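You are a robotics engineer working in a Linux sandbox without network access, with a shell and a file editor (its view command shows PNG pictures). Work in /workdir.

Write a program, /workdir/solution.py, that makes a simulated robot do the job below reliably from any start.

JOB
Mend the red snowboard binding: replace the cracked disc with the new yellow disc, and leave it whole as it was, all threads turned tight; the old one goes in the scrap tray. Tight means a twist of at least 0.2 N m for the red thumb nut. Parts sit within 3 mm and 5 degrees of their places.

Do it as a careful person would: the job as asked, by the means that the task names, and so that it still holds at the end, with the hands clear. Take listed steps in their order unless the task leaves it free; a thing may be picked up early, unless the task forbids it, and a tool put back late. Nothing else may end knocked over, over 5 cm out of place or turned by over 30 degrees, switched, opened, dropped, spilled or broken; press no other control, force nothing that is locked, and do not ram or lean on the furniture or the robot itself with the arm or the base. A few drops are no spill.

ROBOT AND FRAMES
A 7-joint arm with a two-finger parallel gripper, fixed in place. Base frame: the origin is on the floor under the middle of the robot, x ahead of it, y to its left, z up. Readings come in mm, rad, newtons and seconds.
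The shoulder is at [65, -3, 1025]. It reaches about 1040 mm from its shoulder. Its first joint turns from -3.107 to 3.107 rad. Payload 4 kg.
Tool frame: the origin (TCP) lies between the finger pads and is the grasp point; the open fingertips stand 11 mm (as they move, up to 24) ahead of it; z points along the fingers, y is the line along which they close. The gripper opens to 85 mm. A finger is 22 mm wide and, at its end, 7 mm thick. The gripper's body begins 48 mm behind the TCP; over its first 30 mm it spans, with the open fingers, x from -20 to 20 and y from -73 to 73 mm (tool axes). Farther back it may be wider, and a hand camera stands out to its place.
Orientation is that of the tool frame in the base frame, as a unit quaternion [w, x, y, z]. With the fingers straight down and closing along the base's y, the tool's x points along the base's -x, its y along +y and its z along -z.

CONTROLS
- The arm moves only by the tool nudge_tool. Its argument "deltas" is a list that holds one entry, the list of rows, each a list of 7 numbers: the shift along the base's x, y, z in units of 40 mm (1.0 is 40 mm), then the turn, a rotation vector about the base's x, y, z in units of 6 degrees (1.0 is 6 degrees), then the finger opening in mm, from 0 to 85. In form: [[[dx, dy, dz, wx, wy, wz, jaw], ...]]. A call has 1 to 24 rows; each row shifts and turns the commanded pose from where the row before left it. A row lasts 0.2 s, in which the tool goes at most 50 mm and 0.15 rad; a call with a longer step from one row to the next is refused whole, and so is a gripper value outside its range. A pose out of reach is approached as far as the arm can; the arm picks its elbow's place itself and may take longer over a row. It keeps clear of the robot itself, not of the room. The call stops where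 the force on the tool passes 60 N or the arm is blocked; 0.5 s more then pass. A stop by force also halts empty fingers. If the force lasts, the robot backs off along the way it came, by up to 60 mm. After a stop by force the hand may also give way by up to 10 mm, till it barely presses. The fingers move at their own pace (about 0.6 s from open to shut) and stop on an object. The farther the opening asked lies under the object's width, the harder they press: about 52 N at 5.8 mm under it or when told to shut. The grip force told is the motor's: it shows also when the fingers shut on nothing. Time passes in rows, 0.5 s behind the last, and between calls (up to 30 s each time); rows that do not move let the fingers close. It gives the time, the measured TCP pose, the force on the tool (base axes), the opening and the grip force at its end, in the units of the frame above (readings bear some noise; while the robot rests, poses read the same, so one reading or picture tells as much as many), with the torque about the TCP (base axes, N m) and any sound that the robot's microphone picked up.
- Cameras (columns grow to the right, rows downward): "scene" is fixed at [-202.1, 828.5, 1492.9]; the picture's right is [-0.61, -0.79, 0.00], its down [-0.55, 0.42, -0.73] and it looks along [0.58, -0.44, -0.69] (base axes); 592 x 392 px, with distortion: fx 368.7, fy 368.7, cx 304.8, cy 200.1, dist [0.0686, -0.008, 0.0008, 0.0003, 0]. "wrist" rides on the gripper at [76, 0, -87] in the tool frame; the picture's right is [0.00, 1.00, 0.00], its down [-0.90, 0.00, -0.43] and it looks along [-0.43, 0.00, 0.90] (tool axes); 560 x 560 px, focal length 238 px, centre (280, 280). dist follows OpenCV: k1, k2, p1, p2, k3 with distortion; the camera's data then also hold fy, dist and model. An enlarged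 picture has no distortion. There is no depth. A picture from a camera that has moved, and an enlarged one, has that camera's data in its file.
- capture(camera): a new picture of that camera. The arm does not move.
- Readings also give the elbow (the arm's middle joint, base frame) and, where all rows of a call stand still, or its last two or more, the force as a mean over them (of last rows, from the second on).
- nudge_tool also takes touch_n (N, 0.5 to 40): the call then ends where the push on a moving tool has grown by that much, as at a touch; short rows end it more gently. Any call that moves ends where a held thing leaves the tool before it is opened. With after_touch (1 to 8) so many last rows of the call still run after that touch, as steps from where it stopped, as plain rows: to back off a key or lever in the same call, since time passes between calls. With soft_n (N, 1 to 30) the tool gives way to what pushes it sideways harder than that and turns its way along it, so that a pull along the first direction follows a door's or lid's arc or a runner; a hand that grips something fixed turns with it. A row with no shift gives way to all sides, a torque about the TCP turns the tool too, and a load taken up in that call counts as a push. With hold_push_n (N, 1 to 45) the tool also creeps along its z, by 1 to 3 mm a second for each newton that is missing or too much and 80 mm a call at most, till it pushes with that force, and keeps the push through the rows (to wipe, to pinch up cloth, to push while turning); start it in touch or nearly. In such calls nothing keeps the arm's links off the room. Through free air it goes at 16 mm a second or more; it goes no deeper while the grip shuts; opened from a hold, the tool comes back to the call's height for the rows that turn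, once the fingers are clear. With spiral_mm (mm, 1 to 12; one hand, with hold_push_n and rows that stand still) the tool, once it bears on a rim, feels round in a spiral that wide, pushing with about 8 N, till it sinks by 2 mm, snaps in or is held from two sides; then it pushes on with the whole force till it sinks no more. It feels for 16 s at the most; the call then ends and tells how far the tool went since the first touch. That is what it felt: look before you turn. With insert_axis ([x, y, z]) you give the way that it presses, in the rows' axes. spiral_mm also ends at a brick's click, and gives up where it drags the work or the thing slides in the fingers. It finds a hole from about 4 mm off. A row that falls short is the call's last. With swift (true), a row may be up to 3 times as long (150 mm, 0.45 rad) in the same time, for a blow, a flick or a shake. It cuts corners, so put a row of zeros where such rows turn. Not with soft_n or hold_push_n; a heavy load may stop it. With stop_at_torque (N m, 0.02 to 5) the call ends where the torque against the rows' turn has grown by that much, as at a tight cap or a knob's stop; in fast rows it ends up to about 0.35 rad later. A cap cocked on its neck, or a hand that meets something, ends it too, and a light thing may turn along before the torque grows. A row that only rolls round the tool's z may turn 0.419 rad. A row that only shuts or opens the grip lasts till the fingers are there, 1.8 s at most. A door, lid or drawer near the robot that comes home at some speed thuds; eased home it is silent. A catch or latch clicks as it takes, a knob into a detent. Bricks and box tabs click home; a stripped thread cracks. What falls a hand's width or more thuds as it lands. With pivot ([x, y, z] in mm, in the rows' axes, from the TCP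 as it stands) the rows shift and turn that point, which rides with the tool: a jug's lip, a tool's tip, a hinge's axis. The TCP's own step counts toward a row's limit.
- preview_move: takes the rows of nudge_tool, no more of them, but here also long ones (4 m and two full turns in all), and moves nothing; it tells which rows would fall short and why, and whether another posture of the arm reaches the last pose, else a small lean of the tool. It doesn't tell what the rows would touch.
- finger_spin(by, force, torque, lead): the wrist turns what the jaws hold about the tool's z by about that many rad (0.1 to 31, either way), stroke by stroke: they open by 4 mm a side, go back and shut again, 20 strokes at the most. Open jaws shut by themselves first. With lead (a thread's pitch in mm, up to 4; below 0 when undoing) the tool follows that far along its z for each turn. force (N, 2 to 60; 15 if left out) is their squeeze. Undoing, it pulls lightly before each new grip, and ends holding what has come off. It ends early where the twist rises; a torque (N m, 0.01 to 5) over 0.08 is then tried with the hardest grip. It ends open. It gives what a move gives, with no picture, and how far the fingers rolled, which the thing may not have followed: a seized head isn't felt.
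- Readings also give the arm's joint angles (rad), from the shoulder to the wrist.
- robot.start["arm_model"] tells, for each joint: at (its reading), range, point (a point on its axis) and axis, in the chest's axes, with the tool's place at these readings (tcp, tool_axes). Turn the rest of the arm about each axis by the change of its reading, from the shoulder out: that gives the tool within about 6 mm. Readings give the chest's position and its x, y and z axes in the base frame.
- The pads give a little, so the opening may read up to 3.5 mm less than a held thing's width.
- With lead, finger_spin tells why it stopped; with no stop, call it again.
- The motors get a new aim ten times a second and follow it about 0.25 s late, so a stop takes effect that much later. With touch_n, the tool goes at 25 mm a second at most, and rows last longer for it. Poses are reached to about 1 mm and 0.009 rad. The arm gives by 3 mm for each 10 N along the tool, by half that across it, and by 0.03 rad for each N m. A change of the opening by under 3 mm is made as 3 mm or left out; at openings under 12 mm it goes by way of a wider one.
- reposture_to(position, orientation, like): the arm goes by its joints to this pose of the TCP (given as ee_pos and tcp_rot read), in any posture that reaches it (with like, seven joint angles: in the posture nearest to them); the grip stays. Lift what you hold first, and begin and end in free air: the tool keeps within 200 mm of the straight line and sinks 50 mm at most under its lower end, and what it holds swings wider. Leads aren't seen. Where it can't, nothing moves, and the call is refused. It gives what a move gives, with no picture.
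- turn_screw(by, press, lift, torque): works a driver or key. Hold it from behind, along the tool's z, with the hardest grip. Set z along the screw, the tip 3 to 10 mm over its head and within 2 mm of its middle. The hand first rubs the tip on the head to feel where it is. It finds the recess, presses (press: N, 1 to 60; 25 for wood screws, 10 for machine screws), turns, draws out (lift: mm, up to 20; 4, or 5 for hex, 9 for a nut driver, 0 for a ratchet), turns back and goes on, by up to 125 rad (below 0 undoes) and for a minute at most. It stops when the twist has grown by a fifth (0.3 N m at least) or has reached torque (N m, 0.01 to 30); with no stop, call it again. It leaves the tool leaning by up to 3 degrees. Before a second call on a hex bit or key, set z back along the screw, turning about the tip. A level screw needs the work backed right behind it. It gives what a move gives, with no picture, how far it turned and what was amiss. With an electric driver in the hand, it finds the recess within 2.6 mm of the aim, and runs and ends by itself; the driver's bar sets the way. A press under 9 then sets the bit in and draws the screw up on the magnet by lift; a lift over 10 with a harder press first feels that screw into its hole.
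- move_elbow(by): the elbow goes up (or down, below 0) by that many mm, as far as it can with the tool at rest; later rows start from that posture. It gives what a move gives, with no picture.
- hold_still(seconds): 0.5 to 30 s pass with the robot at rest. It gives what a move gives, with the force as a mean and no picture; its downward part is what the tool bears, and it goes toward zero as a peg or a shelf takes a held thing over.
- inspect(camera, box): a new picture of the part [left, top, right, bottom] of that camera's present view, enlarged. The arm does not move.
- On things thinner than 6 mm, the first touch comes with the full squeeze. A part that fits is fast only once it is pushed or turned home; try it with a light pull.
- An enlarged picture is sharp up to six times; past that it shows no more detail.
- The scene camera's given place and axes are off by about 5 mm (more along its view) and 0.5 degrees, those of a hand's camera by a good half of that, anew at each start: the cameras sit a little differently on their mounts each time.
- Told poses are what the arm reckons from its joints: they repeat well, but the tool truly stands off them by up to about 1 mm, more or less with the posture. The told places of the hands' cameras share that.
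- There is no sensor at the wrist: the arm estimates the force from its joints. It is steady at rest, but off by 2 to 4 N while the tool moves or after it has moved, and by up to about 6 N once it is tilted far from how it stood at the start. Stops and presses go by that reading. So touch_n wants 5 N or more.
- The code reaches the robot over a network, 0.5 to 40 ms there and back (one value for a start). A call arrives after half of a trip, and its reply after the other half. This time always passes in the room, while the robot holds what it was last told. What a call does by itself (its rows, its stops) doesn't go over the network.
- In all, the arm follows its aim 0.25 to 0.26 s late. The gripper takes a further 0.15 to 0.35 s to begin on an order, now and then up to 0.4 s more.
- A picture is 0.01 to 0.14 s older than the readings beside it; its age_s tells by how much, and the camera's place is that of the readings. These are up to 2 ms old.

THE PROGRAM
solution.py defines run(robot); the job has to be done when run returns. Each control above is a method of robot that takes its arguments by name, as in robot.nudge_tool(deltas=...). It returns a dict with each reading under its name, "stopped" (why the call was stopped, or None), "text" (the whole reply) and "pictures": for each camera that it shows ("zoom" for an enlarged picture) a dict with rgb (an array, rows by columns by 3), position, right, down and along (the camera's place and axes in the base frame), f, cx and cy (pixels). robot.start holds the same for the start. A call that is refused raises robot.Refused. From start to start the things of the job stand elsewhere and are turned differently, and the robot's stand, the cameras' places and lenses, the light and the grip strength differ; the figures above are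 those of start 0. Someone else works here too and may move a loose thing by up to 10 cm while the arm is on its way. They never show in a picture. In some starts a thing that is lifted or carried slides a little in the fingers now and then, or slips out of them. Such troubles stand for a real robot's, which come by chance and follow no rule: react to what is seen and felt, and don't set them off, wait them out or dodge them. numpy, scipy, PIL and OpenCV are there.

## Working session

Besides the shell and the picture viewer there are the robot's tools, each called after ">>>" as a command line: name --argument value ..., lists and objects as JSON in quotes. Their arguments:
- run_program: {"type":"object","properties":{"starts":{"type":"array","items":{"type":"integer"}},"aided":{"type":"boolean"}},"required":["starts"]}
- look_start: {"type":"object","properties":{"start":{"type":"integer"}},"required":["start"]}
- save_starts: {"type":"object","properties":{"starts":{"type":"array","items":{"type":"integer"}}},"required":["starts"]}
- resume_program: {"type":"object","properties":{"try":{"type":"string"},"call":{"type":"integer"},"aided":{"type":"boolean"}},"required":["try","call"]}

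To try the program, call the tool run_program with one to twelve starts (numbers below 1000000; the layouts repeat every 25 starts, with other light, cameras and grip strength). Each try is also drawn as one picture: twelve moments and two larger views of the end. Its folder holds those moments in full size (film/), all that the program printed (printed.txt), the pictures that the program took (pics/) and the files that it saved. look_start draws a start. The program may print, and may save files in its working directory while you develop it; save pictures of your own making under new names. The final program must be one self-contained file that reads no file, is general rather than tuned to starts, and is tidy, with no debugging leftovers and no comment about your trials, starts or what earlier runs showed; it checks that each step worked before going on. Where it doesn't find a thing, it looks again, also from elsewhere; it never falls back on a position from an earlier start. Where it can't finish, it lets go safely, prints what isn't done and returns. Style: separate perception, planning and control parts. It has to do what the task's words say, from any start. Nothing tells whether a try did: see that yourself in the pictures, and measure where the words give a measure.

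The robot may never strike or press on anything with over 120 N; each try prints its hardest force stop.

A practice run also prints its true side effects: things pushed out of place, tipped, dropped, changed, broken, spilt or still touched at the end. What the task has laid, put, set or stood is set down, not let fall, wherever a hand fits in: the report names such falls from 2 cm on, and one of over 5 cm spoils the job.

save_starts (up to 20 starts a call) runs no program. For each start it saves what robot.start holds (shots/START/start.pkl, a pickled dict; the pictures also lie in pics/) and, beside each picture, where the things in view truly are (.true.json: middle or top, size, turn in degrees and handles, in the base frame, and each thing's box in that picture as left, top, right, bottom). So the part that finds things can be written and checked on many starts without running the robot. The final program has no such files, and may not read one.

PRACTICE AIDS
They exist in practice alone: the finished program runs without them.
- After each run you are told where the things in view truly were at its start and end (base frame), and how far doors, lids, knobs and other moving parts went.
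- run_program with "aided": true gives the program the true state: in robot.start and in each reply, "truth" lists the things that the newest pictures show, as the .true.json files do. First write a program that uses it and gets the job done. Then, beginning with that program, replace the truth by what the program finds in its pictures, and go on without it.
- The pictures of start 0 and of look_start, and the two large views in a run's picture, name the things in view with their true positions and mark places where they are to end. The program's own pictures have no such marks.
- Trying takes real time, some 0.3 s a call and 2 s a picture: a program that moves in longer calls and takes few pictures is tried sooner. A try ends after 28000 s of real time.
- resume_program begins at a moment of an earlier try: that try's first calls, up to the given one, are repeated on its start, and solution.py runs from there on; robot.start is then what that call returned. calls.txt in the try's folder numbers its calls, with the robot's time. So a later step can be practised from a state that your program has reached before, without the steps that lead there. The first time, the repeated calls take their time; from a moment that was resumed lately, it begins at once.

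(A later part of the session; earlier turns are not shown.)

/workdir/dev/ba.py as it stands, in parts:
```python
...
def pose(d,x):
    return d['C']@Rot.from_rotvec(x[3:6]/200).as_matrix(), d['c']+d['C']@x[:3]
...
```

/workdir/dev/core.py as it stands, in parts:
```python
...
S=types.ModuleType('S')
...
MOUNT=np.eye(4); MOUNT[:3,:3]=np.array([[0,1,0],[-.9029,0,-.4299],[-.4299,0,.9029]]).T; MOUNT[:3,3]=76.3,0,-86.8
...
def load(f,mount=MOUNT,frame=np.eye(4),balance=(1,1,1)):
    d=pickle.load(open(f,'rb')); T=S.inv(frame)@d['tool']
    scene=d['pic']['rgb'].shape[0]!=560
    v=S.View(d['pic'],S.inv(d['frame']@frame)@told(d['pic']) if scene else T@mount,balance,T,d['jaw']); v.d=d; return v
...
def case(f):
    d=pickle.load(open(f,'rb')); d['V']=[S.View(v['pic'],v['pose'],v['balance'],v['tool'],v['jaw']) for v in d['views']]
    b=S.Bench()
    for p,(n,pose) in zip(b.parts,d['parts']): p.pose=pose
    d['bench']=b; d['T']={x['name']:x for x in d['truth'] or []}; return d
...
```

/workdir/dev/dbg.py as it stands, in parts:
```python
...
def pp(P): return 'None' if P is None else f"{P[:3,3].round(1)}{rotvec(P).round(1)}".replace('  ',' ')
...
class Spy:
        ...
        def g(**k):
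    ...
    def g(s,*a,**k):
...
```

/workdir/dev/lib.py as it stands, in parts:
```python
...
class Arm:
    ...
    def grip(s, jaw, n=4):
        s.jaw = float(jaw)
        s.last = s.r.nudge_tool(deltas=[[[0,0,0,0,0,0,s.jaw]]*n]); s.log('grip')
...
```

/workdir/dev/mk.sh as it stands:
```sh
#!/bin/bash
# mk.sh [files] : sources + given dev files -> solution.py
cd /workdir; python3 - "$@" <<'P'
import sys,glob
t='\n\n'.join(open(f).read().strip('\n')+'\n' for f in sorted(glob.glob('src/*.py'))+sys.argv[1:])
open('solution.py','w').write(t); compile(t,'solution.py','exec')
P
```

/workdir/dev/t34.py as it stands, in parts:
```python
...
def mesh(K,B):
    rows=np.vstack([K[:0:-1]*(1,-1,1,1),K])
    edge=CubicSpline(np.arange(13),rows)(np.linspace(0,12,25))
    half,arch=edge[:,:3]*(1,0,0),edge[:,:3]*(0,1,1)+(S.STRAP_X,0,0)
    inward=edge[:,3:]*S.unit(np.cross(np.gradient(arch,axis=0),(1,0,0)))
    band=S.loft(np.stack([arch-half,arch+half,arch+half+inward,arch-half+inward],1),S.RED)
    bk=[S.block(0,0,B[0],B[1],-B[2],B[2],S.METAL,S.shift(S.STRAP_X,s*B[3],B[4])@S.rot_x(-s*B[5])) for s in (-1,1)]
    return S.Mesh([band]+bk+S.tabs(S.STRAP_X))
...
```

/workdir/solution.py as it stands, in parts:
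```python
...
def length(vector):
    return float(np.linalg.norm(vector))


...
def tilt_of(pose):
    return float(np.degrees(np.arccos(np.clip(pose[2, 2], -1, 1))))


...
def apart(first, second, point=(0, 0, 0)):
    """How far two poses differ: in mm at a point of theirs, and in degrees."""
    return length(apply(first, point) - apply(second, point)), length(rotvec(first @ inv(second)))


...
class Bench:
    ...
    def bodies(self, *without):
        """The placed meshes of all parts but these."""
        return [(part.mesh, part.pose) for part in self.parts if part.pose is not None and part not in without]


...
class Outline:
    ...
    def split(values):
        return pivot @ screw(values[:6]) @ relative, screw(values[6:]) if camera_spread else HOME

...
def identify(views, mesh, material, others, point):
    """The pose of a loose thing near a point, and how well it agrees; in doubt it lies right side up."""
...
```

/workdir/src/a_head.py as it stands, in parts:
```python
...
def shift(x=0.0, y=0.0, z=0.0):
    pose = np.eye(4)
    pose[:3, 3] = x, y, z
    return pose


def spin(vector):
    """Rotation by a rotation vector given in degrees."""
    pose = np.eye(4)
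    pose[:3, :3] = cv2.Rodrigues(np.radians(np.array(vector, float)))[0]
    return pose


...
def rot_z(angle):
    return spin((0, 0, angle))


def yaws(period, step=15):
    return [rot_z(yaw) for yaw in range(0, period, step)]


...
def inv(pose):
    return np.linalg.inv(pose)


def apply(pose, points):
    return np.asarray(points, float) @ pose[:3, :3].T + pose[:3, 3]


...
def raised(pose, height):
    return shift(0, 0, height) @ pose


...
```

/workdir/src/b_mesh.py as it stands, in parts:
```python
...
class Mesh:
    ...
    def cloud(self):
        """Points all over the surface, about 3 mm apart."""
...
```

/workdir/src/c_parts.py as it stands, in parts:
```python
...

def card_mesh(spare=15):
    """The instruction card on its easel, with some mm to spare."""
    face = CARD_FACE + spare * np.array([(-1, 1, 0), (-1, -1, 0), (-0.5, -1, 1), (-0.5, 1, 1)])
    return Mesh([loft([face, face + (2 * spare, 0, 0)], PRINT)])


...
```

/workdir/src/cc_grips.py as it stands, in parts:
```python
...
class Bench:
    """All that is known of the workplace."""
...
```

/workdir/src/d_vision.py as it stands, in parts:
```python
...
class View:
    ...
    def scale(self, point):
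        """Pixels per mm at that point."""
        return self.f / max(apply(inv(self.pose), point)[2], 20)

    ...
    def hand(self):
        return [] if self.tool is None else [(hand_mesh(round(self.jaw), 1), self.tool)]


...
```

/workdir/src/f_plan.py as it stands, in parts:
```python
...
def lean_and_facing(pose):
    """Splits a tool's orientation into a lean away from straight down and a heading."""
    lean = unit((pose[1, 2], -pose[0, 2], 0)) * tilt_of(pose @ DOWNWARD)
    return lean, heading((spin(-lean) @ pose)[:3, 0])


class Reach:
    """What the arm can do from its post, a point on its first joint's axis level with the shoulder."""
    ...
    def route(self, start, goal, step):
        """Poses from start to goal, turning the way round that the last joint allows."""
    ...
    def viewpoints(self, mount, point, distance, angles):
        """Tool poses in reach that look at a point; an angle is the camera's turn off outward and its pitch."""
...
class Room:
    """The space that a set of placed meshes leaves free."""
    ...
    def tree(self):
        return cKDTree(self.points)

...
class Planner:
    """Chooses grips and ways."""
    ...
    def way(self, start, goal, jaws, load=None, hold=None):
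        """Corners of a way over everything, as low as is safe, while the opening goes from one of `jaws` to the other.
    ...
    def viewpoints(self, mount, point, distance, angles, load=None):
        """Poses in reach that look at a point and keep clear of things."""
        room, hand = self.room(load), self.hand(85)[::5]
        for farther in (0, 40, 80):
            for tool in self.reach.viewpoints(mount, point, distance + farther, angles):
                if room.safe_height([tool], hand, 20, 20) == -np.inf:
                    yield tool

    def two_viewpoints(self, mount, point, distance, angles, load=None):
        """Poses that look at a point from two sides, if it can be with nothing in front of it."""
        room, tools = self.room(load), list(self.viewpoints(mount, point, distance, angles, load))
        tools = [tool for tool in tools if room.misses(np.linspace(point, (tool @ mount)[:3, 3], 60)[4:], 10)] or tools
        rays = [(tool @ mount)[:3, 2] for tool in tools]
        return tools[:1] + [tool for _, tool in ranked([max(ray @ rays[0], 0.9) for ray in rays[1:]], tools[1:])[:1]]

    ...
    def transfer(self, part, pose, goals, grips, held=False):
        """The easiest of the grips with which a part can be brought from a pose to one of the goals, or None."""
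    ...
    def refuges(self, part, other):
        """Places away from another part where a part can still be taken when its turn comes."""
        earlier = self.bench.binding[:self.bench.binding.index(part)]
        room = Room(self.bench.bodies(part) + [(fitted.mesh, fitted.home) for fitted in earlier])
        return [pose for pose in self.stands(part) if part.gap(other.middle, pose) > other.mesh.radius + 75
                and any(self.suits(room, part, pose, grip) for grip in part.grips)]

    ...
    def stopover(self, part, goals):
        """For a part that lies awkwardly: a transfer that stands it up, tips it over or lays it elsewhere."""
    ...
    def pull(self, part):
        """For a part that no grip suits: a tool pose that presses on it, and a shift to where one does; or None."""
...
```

```bash
cd /workdir/dev; sed -i 's/def card_mesh(spare=15)/def card_mesh(spare=20)/' ../src/c_parts.py; cat > t47.py <<'P'
from core import *
import json,time,sys
cards=pickle.load(open('/tmp/cards.pkl','rb'))
def layout(k):
    d=f'/workdir/shots/{k}'; st=pickle.load(open(d+'/start.pkl','rb')); T={}
    for f in glob.glob(d+'/pics/*.true.json'):
        t=json.load(open(f)); t=t['things'] if isinstance(t,dict) else t
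        for x in t: T.setdefault(x['name'],x)
    c=T.get('cracked disc',T['red baseplate']); yaw=T['red baseplate']['yaw']+90
    F=S.shift(*c['centre'][:2],772)@S.rot_z(yaw); g=lambda n:S.apply(S.inv(F),T[n].get('centre',T[n].get('top')))
    tray=T.get('scrap tray',T.get('bind scrap')); tn=tray['name'] if tray else None
    return (S.apply(S.inv(F),np.add(st['chest position'],(60,0,0))),S.shift(*g('yellow disc')[:2],-32.5)@S.rot_z(T['yellow disc']['yaw']-yaw),
            S.shift(*g(tn)[:2],-32)@S.rot_z(tray['yaw']-yaw) if tn else S.shift(-75,400,-32)@S.rot_z(90))
def plan(k,card):
    post,disc,tray=layout(k); b=S.Bench(); P=S.Planner(b,S.Reach(post)); b.new_disc.pose=disc; b.tray.pose=tray; b.card.pose=card; out=[]
    for point,dist in (((0,0,40),280),(b.new_disc.middle,170+45),((60,380,0),360),((130,170,0),360)):
        out.append(len(list(P.viewpoints(MOUNT,np.array(point,float),dist,S.STRAIGHT_ON))))
    out.append(len(P.two_viewpoints(MOUNT,b.new_disc.middle,235,S.FROM_ASIDE)))
    seq=[(p,[p.park]) for p in (b.strap,b.highback,b.footbed,*b.nuts)]+[(b.old_disc,[tray@S.shift(0,0,3.5)@t for t in S.yaws(360,30)]),(b.new_disc,[S.HOME,S.rot_z(180)])]
    seq+=[(n,[n.home@t for t in S.yaws(360,30)]) for n in b.nuts]+[(p,[S.HOME]) for p in (b.footbed,b.highback,b.strap)]
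    for p,goals in seq:
        t=P.transfer(p,p.pose,goals,p.grips)
        if t is None: out.append(None); p.pose=goals[0]; continue
        w=P.way(S.raised(p.pose@t.grip.pose,15),S.raised(t.goal@t.grip.pose,15),(t.grip.width,)*2,p,t.grip.pose)
        out.append((round(t.cost),round(max(c[2,3] for c in w)))); p.pose=t.goal
    return out
if __name__=='__main__':
  for k in range(int(sys.argv[1]),25,2):
    a,c=plan(k,None),plan(k,S.shift(-15,0,0)@cards[k]); print(k,'views',c[:5],'same' if a[5:]==c[5:] else [(i,x,y) for i,(x,y) in enumerate(zip(a,c)) if x!=y and i>4],'NONE' if None in c else '',flush=True)
P
(python3 t47.py 0 > /tmp/a.log & python3 t47.py 1 > /tmp/b.log; wait); sort -n /tmp/a.log /tmp/b.log
```

```text
0 views [12, 4, 12, 12, 2] same 
1 views [12, 4, 12, 12, 2] same 
2 views [12, 3, 12, 12, 2] [(11, (41, 76), (41, 88))] 
3 views [12, 5, 12, 12, 2] same 
4 views [12, 3, 12, 12, 2] same 
5 views [12, 7, 9, 11, 2] same 
6 views [11, 7, 9, 10, 2] same 
7 views [12, 9, 11, 12, 2] same 
8 views [12, 7, 11, 12, 2] same 
9 views [12, 4, 12, 12, 2] same 
10 views [12, 6, 10, 11, 2] same 
11 views [11, 8, 9, 9, 2] same 
12 views [12, 9, 10, 11, 2] same NONE
13 views [12, 8, 11, 12, 2] [(11, (65, 55), None)] NONE
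14 views [12, 7, 11, 12, 2] same 
15 views [12, 4, 12, 12, 2] same 
16 views [12, 6, 13, 13, 2] same 
17 views [11, 7, 9, 9, 2] same NONE
18 views [11, 5, 9, 9, 2] same NONE
19 views [12, 6, 12, 12, 2] same 
20 views [12, 5, 12, 12, 2] same 
21 views [12, 5, 12, 12, 2] same 
22 views [11, 6, 9, 9, 2] same 
23 views [12, 5, 12, 12, 2] same 
24 views [12, 8, 12, 12, 2] same 
```

```bash
cd /workdir/dev; for s in 212 213 217 218; do grep -A12 'bring yellow' ../runs/038_start$s/log.txt | grep -E 'take |STOPOVER|drag|DRAG' | sed 's/  */ /g' | cut -c1-190; done; cat > t48.py <<'P'
from t47 import *
for k in map(int,sys.argv[1:]):
    print(k,[i for i,x in enumerate(plan(k,None)) if x is None])
    for dx,dy in (None,0),(0,0),(-15,0),(-10,20):
        post,disc,tray=layout(k); b=S.Bench(); P=S.Planner(b,S.Reach(post)); b.new_disc.pose=disc; b.tray.pose=tray; b.card.pose=None if dx is None else S.shift(dx,dy,0)@cards[k]
        for p in (b.strap,b.highback,b.footbed,*b.nuts): p.pose=p.park; p.fast=False
        b.old_disc.pose=tray@S.shift(0,0,3.5); p=b.new_disc; G=[S.HOME,S.rot_z(180)]
        t=P.transfer(p,p.pose,G,p.grips); kind='direct'
        if not t: t=P.stopover(p,G); kind='stopover'
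        if t:
            tool=p.pose@t.grip.pose; gap=None
            C=S.Room([(S.card_mesh(0),cards[k])]); gap=C.tree.query(S.apply(tool,P.hand(t.grip.opening)))[0].min()
            print('  ',dx,dy,kind,round(t.cost),t.grip.width,'lean',np.round(S.lean_and_facing(tool)[0][:2]),round(S.lean_and_facing(tool)[1]),'gap to card',round(gap),pp(t.goal),flush=True)
        else: r=P.pull(p); print('  ',dx,dy,'pull',r and pp(r[1]),flush=True)
P
(python3 t48.py 13 2 17 > /tmp/a.log & python3 t48.py 12 18 7 > /tmp/b.log; wait); cat /tmp/a.log /tmp/b.log
```

```text
[464] take True cost 69 p=[148.7 444. -8.1] l=[ 14. -31.] f=24 F=[ 0. -0. 1.] w=79.9 goal [0. 0. 0.][ 0. 0. 180.]
[470] take True cost 47 p=[154.7 415.9 3.3] l=[ 29. -10.] f=-110 F=[-1. -1. 2.] w=30.1 goal [0. 0. 0.][0. 0. 0.]
[468] STOPOVER yellow disc [ 91.4 313.5 -32.4][ 0.1 0. -18.5] -> None 4s
[468] drag yellow disc
[492] DRAGGED [101.9 330.9 -31.7][ 0. 0.1 -18.7] 
[510] take True cost 55 p=[ 97. 331.9 1.9] l=[-11. -33.] f=-19 F=[1. 1. 2.] w=30.1 goal [0. 0. 0.][0. 0. 0.]
[457] STOPOVER yellow disc [ 71. 332.4 -32.2][ -0.4 0. -65.2] -> None 4s
[457] drag yellow disc
[482] DRAGGED [101.2 332.7 -32. ][ -0.4 -0. -65.1] 
[496] take True cost 54 p=[104.8 334.3 -8.4] l=[ 10. -23.] f=25 F=[-0. -1. 1.] w=80.0 goal [0. 0. 0.][0. 0. 0.]
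13 []
   None 0 direct 65 80 lean [ 28. -10.] 70 gap to card 27 [0. 0. 0.] [0. 0. 0.]
   0 0 pull [-9.66  2.59  0.  ] [0. 0. 0.]
   -15 0 pull [-17.32  10.     0.  ] [0. 0. 0.]
   -10 20 pull [-21.21  21.21   0.  ] [0. 0. 0.]
2 []
   None 0 direct 41 30 lean [-10. -28.] 161 gap to card 56 [0. 0. 0.] [  0.   0. 180.]
   0 0 direct 41 30 lean [-10. -28.] 161 gap to card 56 [0. 0. 0.] [  0.   0. 180.]
   -15 0 direct 41 30 lean [-10. -28.] 161 gap to card 56 [0. 0. 0.] [  0.   0. 180.]
   -10 20 direct 41 30 lean [-10. -28.] 161 gap to card 56 [0. 0. 0.] [  0.   0. 180.]
17 [11]
   None 0 pull [2.59 9.66 0.  ] [0. 0. 0.]
   0 0 pull [2.59 9.66 0.  ] [0. 0. 0.]
   -15 0 pull [2.59 9.66 0.  ] [0. 0. 0.]
   -10 20 pull [2.59 9.66 0.  ] [0. 0. 0.]
12 [11]
   None 0 stopover 39 30 lean [ 15. -32.] 25 gap to card 95 [110.06 335.   -32.5 ] [  -0.   -0. -120.]
   0 0 stopover 39 30 lean [ 15. -32.] 25 gap to card 95 [110.06 335.   -32.5 ] [  -0.   -0. -120.]
   -15 0 stopover 39 30 lean [ 15. -32.] 25 gap to card 95 [110.06 335.   -32.5 ] [  -0.   -0. -120.]
   -10 20 stopover 39 30 lean [ 15. -32.] 25 gap to card 95 [110.06 335.   -32.5 ] [  -0.   -0. -120.]
18 [11]
   None 0 pull [19.32  5.18  0.  ] [0. 0. 0.]
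   0 0 pull [19.32  5.18  0.  ] [0. 0. 0.]
   -15 0 pull [19.32  5.18  0.  ] [0. 0. 0.]
   -10 20 pull [19.32  5.18  0.  ] [0. 0. 0.]
7 []
   None 0 direct 65 80 lean [  3. -30.] 6 gap to card 69 [0. 0. 0.] [  0.   0. 180.]
   0 0 direct 65 80 lean [  3. -30.] 6 gap to card 69 [0. 0. 0.] [  0.   0. 180.]
   -15 0 direct 65 80 lean [  3. -30.] 6 gap to card 69 [0. 0. 0.] [  0.   0. 180.]
   -10 20 direct 65 80 lean [  3. -30.] 6 gap to card 69 [0. 0. 0.] [  0.   0. 180.]
```

```bash
cd /workdir/dev; cat > t49.py <<'P'
from t47 import *
for k in map(int,sys.argv[1:]):
    post,disc,tray=layout(k); b=S.Bench(); P=S.Planner(b,S.Reach(post)); b.new_disc.pose=disc; b.tray.pose=tray; b.card.pose=cards[k]
    b.highback.pose=S.shift(-80.2,-74.7,84)@S.spin((28.4,76.6,-27.3)); b.highback.fast=False
    p=b.strap; p.pose=S.shift(336.3,-145.6,7.1)@S.spin((8.6,-78,10.5)); p.fast=False
    C=S.Room([(S.card_mesh(0),cards[k])]); near=C.tree.query(S.apply(p.pose,p.mesh.cloud))[0].min()
    if near<5: print(k,'strap would lie in the card'); continue
    t0=time.time(); t=P.stopover(p,P.refuges(p,b.highback))
    if not t: r=P.pull(p); print(k,'strap-card',round(near),'no stopover; pull',r and pp(r[1]),flush=True); continue
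    start=S.raised(p.pose@t.grip.pose,15); w=[start]+P.way(start,S.raised(t.goal@t.grip.pose,31),(t.grip.width,)*2,p,t.grip.pose)
    poses=[q for a,c in zip(w,w[1:]) for q in P.reach.route(a,c,10)]; pts=np.vstack([P.hand(7)[::5],S.apply(S.inv(t.grip.pose),p.mesh.cloud[::5])])
    print(k,'strap-card',round(near),'cost',round(t.cost),'goal',pp(t.goal),'way',[c[:3,3].round().tolist() for c in w],'least gap',round(min(C.tree.query(S.apply(q,pts))[0].min() for q in poses[::2])),f'{time.time()-t0:.0f}s',flush=True)
P
(python3 t49.py 23 22 5 3 17 > /tmp/a.log & python3 t49.py 12 6 1 20 0 14 > /tmp/b.log; wait); cat /tmp/a.log /tmp/b.log
```

```text
23 strap-card 102 cost 13 goal [-17.68 165.13 -18.2 ] [  0.   0. 120.] way [[265.0, -100.0, 18.0], [265.0, -100.0, 105.0], [-61.0, 121.0, 105.0], [-61.0, 121.0, 71.0]] least gap 60 27s
22 strap-card 54 no stopover; pull [-30.   0.   0.] [0. 0. 0.]
5 strap-card 106 cost 22 goal [-10.54 191.04  39.06] [ 68.74 -55.09  84.34] way [[284.0, -93.0, 16.0], [284.0, -93.0, 95.0], [-63.0, 139.0, 95.0], [-63.0, 139.0, 64.0]] least gap 59 26s
3 strap-card 83 cost 13 goal [-17.68 165.13 -18.2 ] [  0.   0. 120.] way [[265.0, -100.0, 18.0], [265.0, -100.0, 105.0], [-61.0, 121.0, 105.0], [-61.0, 121.0, 71.0]] least gap 59 26s
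17 strap-card 32 no stopover; pull [-30.   -51.96   0.  ] [0. 0. 0.]
12 strap-card 74 no stopover; pull [-2.59  9.66  0.  ] [0. 0. 0.]
6 strap-card 27 no stopover; pull [-35.36 -35.36   0.  ] [0. 0. 0.]
1 strap-card 48 cost 13 goal [-17.68 165.13 -18.2 ] [  0.   0. 120.] way [[265.0, -100.0, 18.0], [265.0, -100.0, 105.0], [-61.0, 121.0, 105.0], [-61.0, 121.0, 71.0]] least gap 52 26s
20 strap-card 55 no stopover; pull [-15.53 -57.96   0.  ] [0. 0. 0.]
0 strap would lie in the card
14 strap-card 8 cost 26 goal [-10.54 191.04  39.06] [ 68.74 -55.09  84.34] way [[310.0, -216.0, 15.0], [310.0, -216.0, 94.0], [59.0, 165.0, 94.0], [59.0, 165.0, 63.0]] least gap 21 22s
```

```bash
cd /workdir; dev/mk.sh; awk 'length>120{print FILENAME": "FNR": "length}' solution.py; python3 - <<'P'
import ast,re,collections
src=open('/workdir/solution.py').read(); tree=ast.parse(src)
words=collections.Counter(re.findall(r'[A-Za-z_]\w*',re.sub(r'""".*?"""|#.*','',src,flags=re.S if False else 0)))
names=set()
for n in ast.walk(tree):
    if isinstance(n,(ast.FunctionDef,ast.ClassDef)): names.add(n.name)
    if isinstance(n,ast.Name) and isinstance(n.ctx,ast.Store): names.add(n.id)
    if isinstance(n,ast.Attribute) and isinstance(n.ctx,ast.Store): names.add(n.attr)
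    if isinstance(n,ast.alias): names.add((n.asname or n.name).split('.')[0])
loads=collections.Counter([n.id for n in ast.walk(tree) if isinstance(n,ast.Name) and isinstance(n.ctx,ast.Load)]+[n.attr for n in ast.walk(tree) if isinstance(n,ast.Attribute) and isinstance(n.ctx,ast.Load)])
print('never read:',sorted(n for n in names if not loads[n]))
for f in ast.walk(tree):
    if isinstance(f,ast.FunctionDef):
        used={n.id for n in ast.walk(f) if isinstance(n,ast.Name) and isinstance(n.ctx,ast.Load)}
        un=[a.arg for a in f.args.args if a.arg not in used and a.arg!='self']+[n.id for n in ast.walk(f) if isinstance(n,ast.Name) and isinstance(n.ctx,ast.Store) and n.id not in used and n.id!='_']
        if un: print(f.name,un)
print(len(src.splitlines()),'lines')
P
grep -n -E 'open\(|pickle|truth|print\(|import ' solution.py; grep -n '#' solution.py | cut -c1-150; python3 -m pyflakes solution.py 2>&1 | head
```

```text
never read: ['_', '__init__', 'run']
2142 lines
7:from collections import namedtuple
8:from contextlib import suppress
9:from functools import cached_property, lru_cache, partial
11:import cv2
12:import numpy as np
13:from scipy.interpolate import CubicSpline
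14:from scipy.spatial import cKDTree
15:from scipy.spatial.transform import Rotation
2140:            print(f"Stopped: {trouble}. Not done: " + "; ".join(name for name, _ in steps[done:]) + ".")
2142:    print("The binding is mended and the cracked disc lies in the scrap tray.")
30:# ================================================================ geometry
134:# ================================================================ shapes of the parts
361:# ================================================================ the parts and the ways to hold them
480:        self.grips = list(grips)                # those with which it can be fitted
481:        self.spare_grips = list(spare_grips)    # those that serve only to stand it up
482:        self.twins = list(twins)                # turns after which it looks the same
484:        self.park = park        # where it waits while the binding is open
485:        self.entry = entry      # how high over its place it first meets what takes it
486:        self.slack = slack      # how far it can slide down in the fingers and still be held
487:        self.tip = tip          # a tilt beyond which it is tipped to a lesser one, and left to right itself further
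488:        self.pose = pose        # None while it has not been found
490:        self.sighting = None    # a grip, and how far a fit from there is off
567:# ================================================================ perception: pictures and model fits
875:MOUNT_ERROR = [3, 3, 8, 0.5, 0.5, 0.05]     # from above, a roll of the camera looks like a turn of the thing seen
876:CERTAIN, SURE, SURE_IN_HAND = 0.82, 0.7, 0.55     # shares of an outline that must agree
1035:# ================================================================ planning
1039:SAFE_DROOP, MOST_BEND = 18.0, 111.0     # a wrist that is straighter may flip over; it cannot bend any more
1041:TABLE_SIDE = 160.0      # how far from the middle line things may be set down
1042:BRINK = -115.0          # what is set down beyond this is near the table's edge
1362:# ================================================================ control: the arm
1367:    GIVE = np.array([0.15, 0.15, 0.3])      # mm per newton, in the tool's axes
1529:# ================================================================ control: looking, holding and carrying
1531:BENCH_LEVEL = 770.0     # a first guess; the pictures and a touch tell the true height
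1552:    # ---------------------------------------------------------------- moving
1598:    # ---------------------------------------------------------------- the first look
1652:    # ---------------------------------------------------------------- finding parts
1738:    # ---------------------------------------------------------------- taking and setting down
1926:# ================================================================ control: the job
1929:NUT_GRIP = 26.0     # height of the TCP over the underside of a nut that is turned
1959:    # ---------------------------------------------------------------- the baseplate, which is loose without the nuts
1987:    # ---------------------------------------------------------------- the nuts
2057:            self.turn_over()        # its faces look alike, but only one takes the thread
2071:    # ---------------------------------------------------------------- the discs
2118:    # ---------------------------------------------------------------- the parts that click in
python3.13: No module named pyflakes
```

```bash
cd /workdir/dev; cat > t50.py <<'P'
from core import *
cases=[c for c in pickle.load(open('/tmp/fallen.pkl','rb')) if c[1] not in('highback','strap','footbed')][int(sys.argv[1])::2]
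for f,name,_,true in cases:
    try: d=case(f); pt=d['point']
    except Exception: continue
    b=d['bench']; p=next((q for q in b.parts if q.name==name and q.pose is None),None)
    if p is None: continue
    q,a=S.identify(d['V'],p.mesh,p.material,b.bodies(),pt)
    print(f[14:],name,round(S.tilt_of(true)),round(a,2),np.round(min((S.apart(q@t,true,p.mesh.middle) for t in p.twins),key=lambda e:e[1]),1),flush=True)
P
(timeout 200 python3 t50.py 0 > /tmp/a.log & timeout 200 python3 t50.py 1 > /tmp/b.log; wait); cat /tmp/a.log /tmp/b.log; cd ..; dev/mk.sh; cp solution.py bak/solution_041_clean.py; cp -r src bak/src_041
```

```text
022_start3/045_rec.pkl thumb nut 32 0.93 [0.1 0.9]
```

```bash
cd /workdir/dev; cmp ../solution.py ../bak/solution_041_clean.py && echo clean-build-in-place; cat > t50.py <<'P'
from core import *
cases=[c for c in pickle.load(open('/tmp/fallen.pkl','rb')) if c[1] not in('highback','strap','footbed')][int(sys.argv[1])::2]
for f,name,pt,true in cases:
    try: d=case(f)
    except Exception as e: print(f[14:],'unreadable',repr(e)); continue
    b=d['bench']; same=[q for q in b.parts if q.name==name]; p=next((q for q in same if q.pose is None),None) or min(same,key=lambda q:S.length(q.middle-pt))
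    q,a=S.identify(d['V'],p.mesh,p.material,b.bodies(p),d.get('point',pt))
    print(f[14:],name,round(S.tilt_of(true)),round(a,2),np.round(min((S.apart(q@t,true,p.mesh.middle) for t in p.twins),key=lambda e:e[1]),1),flush=True)
P
(timeout 170 python3 t50.py 0 > /tmp/a.log 2>&1 & timeout 170 python3 t50.py 1 > /tmp/b.log 2>&1; wait); cat /tmp/a.log /tmp/b.log | cut -c1-200
```

```text
clean-build-in-place
```

```bash
cd /workdir/dev; ps -eo pid,pcpu,etime,cmd --sort=-pcpu | head -5 | cut -c1-150; cat > t51.py <<'P'
from core import *
import time,cProfile,pstats,signal
cases=[c for c in pickle.load(open('/tmp/fallen.pkl','rb')) if c[1] not in('highback','strap','footbed')]
print([(c[0][14:],c[1]) for c in cases],flush=True)
f,name,pt,true=cases[0]; t=time.time(); d=case(f); print('load',round(time.time()-t,1),[v.size for v in d['V']],[v.scale(pt) for v in d['V']],flush=True)
b=d['bench']; same=[q for q in b.parts if q.name==name]; p=next((q for q in same if q.pose is None),None) or same[0]
def stop(*a): raise KeyboardInterrupt
signal.signal(signal.SIGALRM,stop); signal.alarm(60); pr=cProfile.Profile(); t=time.time()
try: r=pr.runcall(S.identify,d['V'],p.mesh,p.material,b.bodies(p),d.get('point',pt)); print(r[1])
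except KeyboardInterrupt: print('cut')
print('identify',round(time.time()-t,1)); pstats.Stats(pr).sort_stats('cumtime').print_stats(10)
P
timeout 120 python3 t51.py 2>&1 | cut -c1-700
```

```text
  PID %CPU     ELAPSED CMD
    1  0.5    21:05:52 /process_api --firecracker-init --addr 0.0.0.0:2024 --max-ws-buffer-size 32768 --block-local-connections --log-vsock-port 5002 
11282  0.5    03:49:02 [kdamond.0]
12151  0.0       00:44 [kworker/0:1-virtio_vsock]
[('022_start3/045_rec.pkl', 'thumb nut'), ('022_start9/051_rec.pkl', 'yellow disc'), ('023_start0/024_rec.pkl', 'thumb nut'), ('023_start1/037_rec.pkl', 'cracked disc'), ('023_start1/049_rec.pkl', 'cracked disc'), ('023_start3/054_rec.pkl', 'thumb nut'), ('023_start5/042_rec.pkl', 'cracked disc'), ('023_start5/054_rec.pkl', 'cracked disc'), ('023_start5/058_rec.pkl', 'cracked disc'), ('023_start79/071_rec.pkl', 'thumb nut'), ('035_start3/053_rec.pkl', 'thumb nut'), ('035_start5/056_rec.pkl', 'thumb nut'), ('036_start3/057_rec.pkl', 'thumb nut'), ('036_start5/060_rec.pkl', 'thumb nut'), ('037_start118/077_rec.pkl', 'thumb nut')]
load 0.3 [array([560, 560]), array([560, 560])] [np.float64(7.149396615935251), np.float64(7.11513960053437)]
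0.9264672299611784
identify 53.2
         1850403 function calls (1849387 primitive calls) in 53.218 seconds

   Ordered by: cumulative time
   List reduced from 269 to 10 due to restriction <10>

   ncalls  tottime  percall  cumtime  percall filename:lineno(function)
        1    0.000    0.000   53.218   53.218 S:906(identify)
        1    0.003    0.003   43.385   43.385 S:891(recognise_anyhow)
        7    0.175    0.025   41.414    5.916 S:850(guesses)
        4    0.008    0.002   37.018    9.254 S:893(likeliest)
     4584    0.022    0.000   35.074    0.008 S:855(<genexpr>)
     3056    0.686    0.000   35.052    0.011 S:836(best)
     6894    6.603    0.001   24.434    0.004 S:646(first)
     3070    0.295    0.000   23.348    0.008 S:657(chart)
        3    0.001    0.000   16.114    5.371 S:871(recognise)
    12224    0.028    0.000   13.780    0.001 S:842(<genexpr>)
```

```bash
cd /workdir/dev; export OMP_NUM_THREADS=1 OPENBLAS_NUM_THREADS=1; cat > t52.py <<'P'
from core import *
import time
cv2.setNumThreads(1)
if sys.argv[1]=='old': exec(compile(''.join(open(f).read() for f in sorted(glob.glob('/workdir/bak/src_039/*.py'))),'S','exec'),S.__dict__)
for f,name,pt,true in [c for c in pickle.load(open('/tmp/fallen.pkl','rb')) if 'disc' in c[1]]:
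    d=case(f); b=d['bench']; p=next(q for q in b.parts if q.name==name); t=time.time()
    q,a=S.identify(d['V'],p.mesh,p.material,b.bodies(p),d.get('point',pt))
    print(sys.argv[1],f[14:],name,round(S.tilt_of(true)),round(a,2),np.round(S.apart(q,true,p.mesh.middle),1),f'{time.time()-t:.0f}s',flush=True)
P
(timeout 200 python3 t52.py old > /tmp/a.log 2>&1 & timeout 200 python3 t52.py new > /tmp/b.log 2>&1; wait); cat /tmp/a.log /tmp/b.log | cut -c1-200
```

```text
old 022_start9/051_rec.pkl yellow disc 176 0.95 [  4.1 178.6] 80s
old 023_start1/037_rec.pkl cracked disc 158 0.93 [  4.5 179.8] 86s
new 022_start9/051_rec.pkl yellow disc 176 0.95 [  4.1 178.6] 80s
new 023_start1/037_rec.pkl cracked disc 158 0.93 [  4.5 179.8] 82s
```

```bash
cd /workdir && wc -l solution.py && cmp solution.py bak/solution_041_clean.py && python3 -c "import ast;ast.parse(open('solution.py').read());print('ok')"; ps aux --sort=-%cpu | head -5
```

```text
2142 solution.py
ok
USER       PID %CPU %MEM    VSZ   RSS TTY      STAT START   TIME COMMAND
root         1  0.5  0.3  67052 14604 ?        S<Ll 02:24   7:20 /process_api --firecracker-init --addr 0.0.0.0:2024 --max-ws-buffer-size 32768 --block-local-connections --log-vsock-port 5002 --control-vsock-port 5001 --listen-vsock-port 2024 --tcp-readiness-only --auth-required
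root     11282  0.5  0.0      0     0 ?        I    19:41   1:13 [kdamond.0]
root        43  0.0  0.0      0     0 ?        SN   02:24   0:14 [khugepaged]
```

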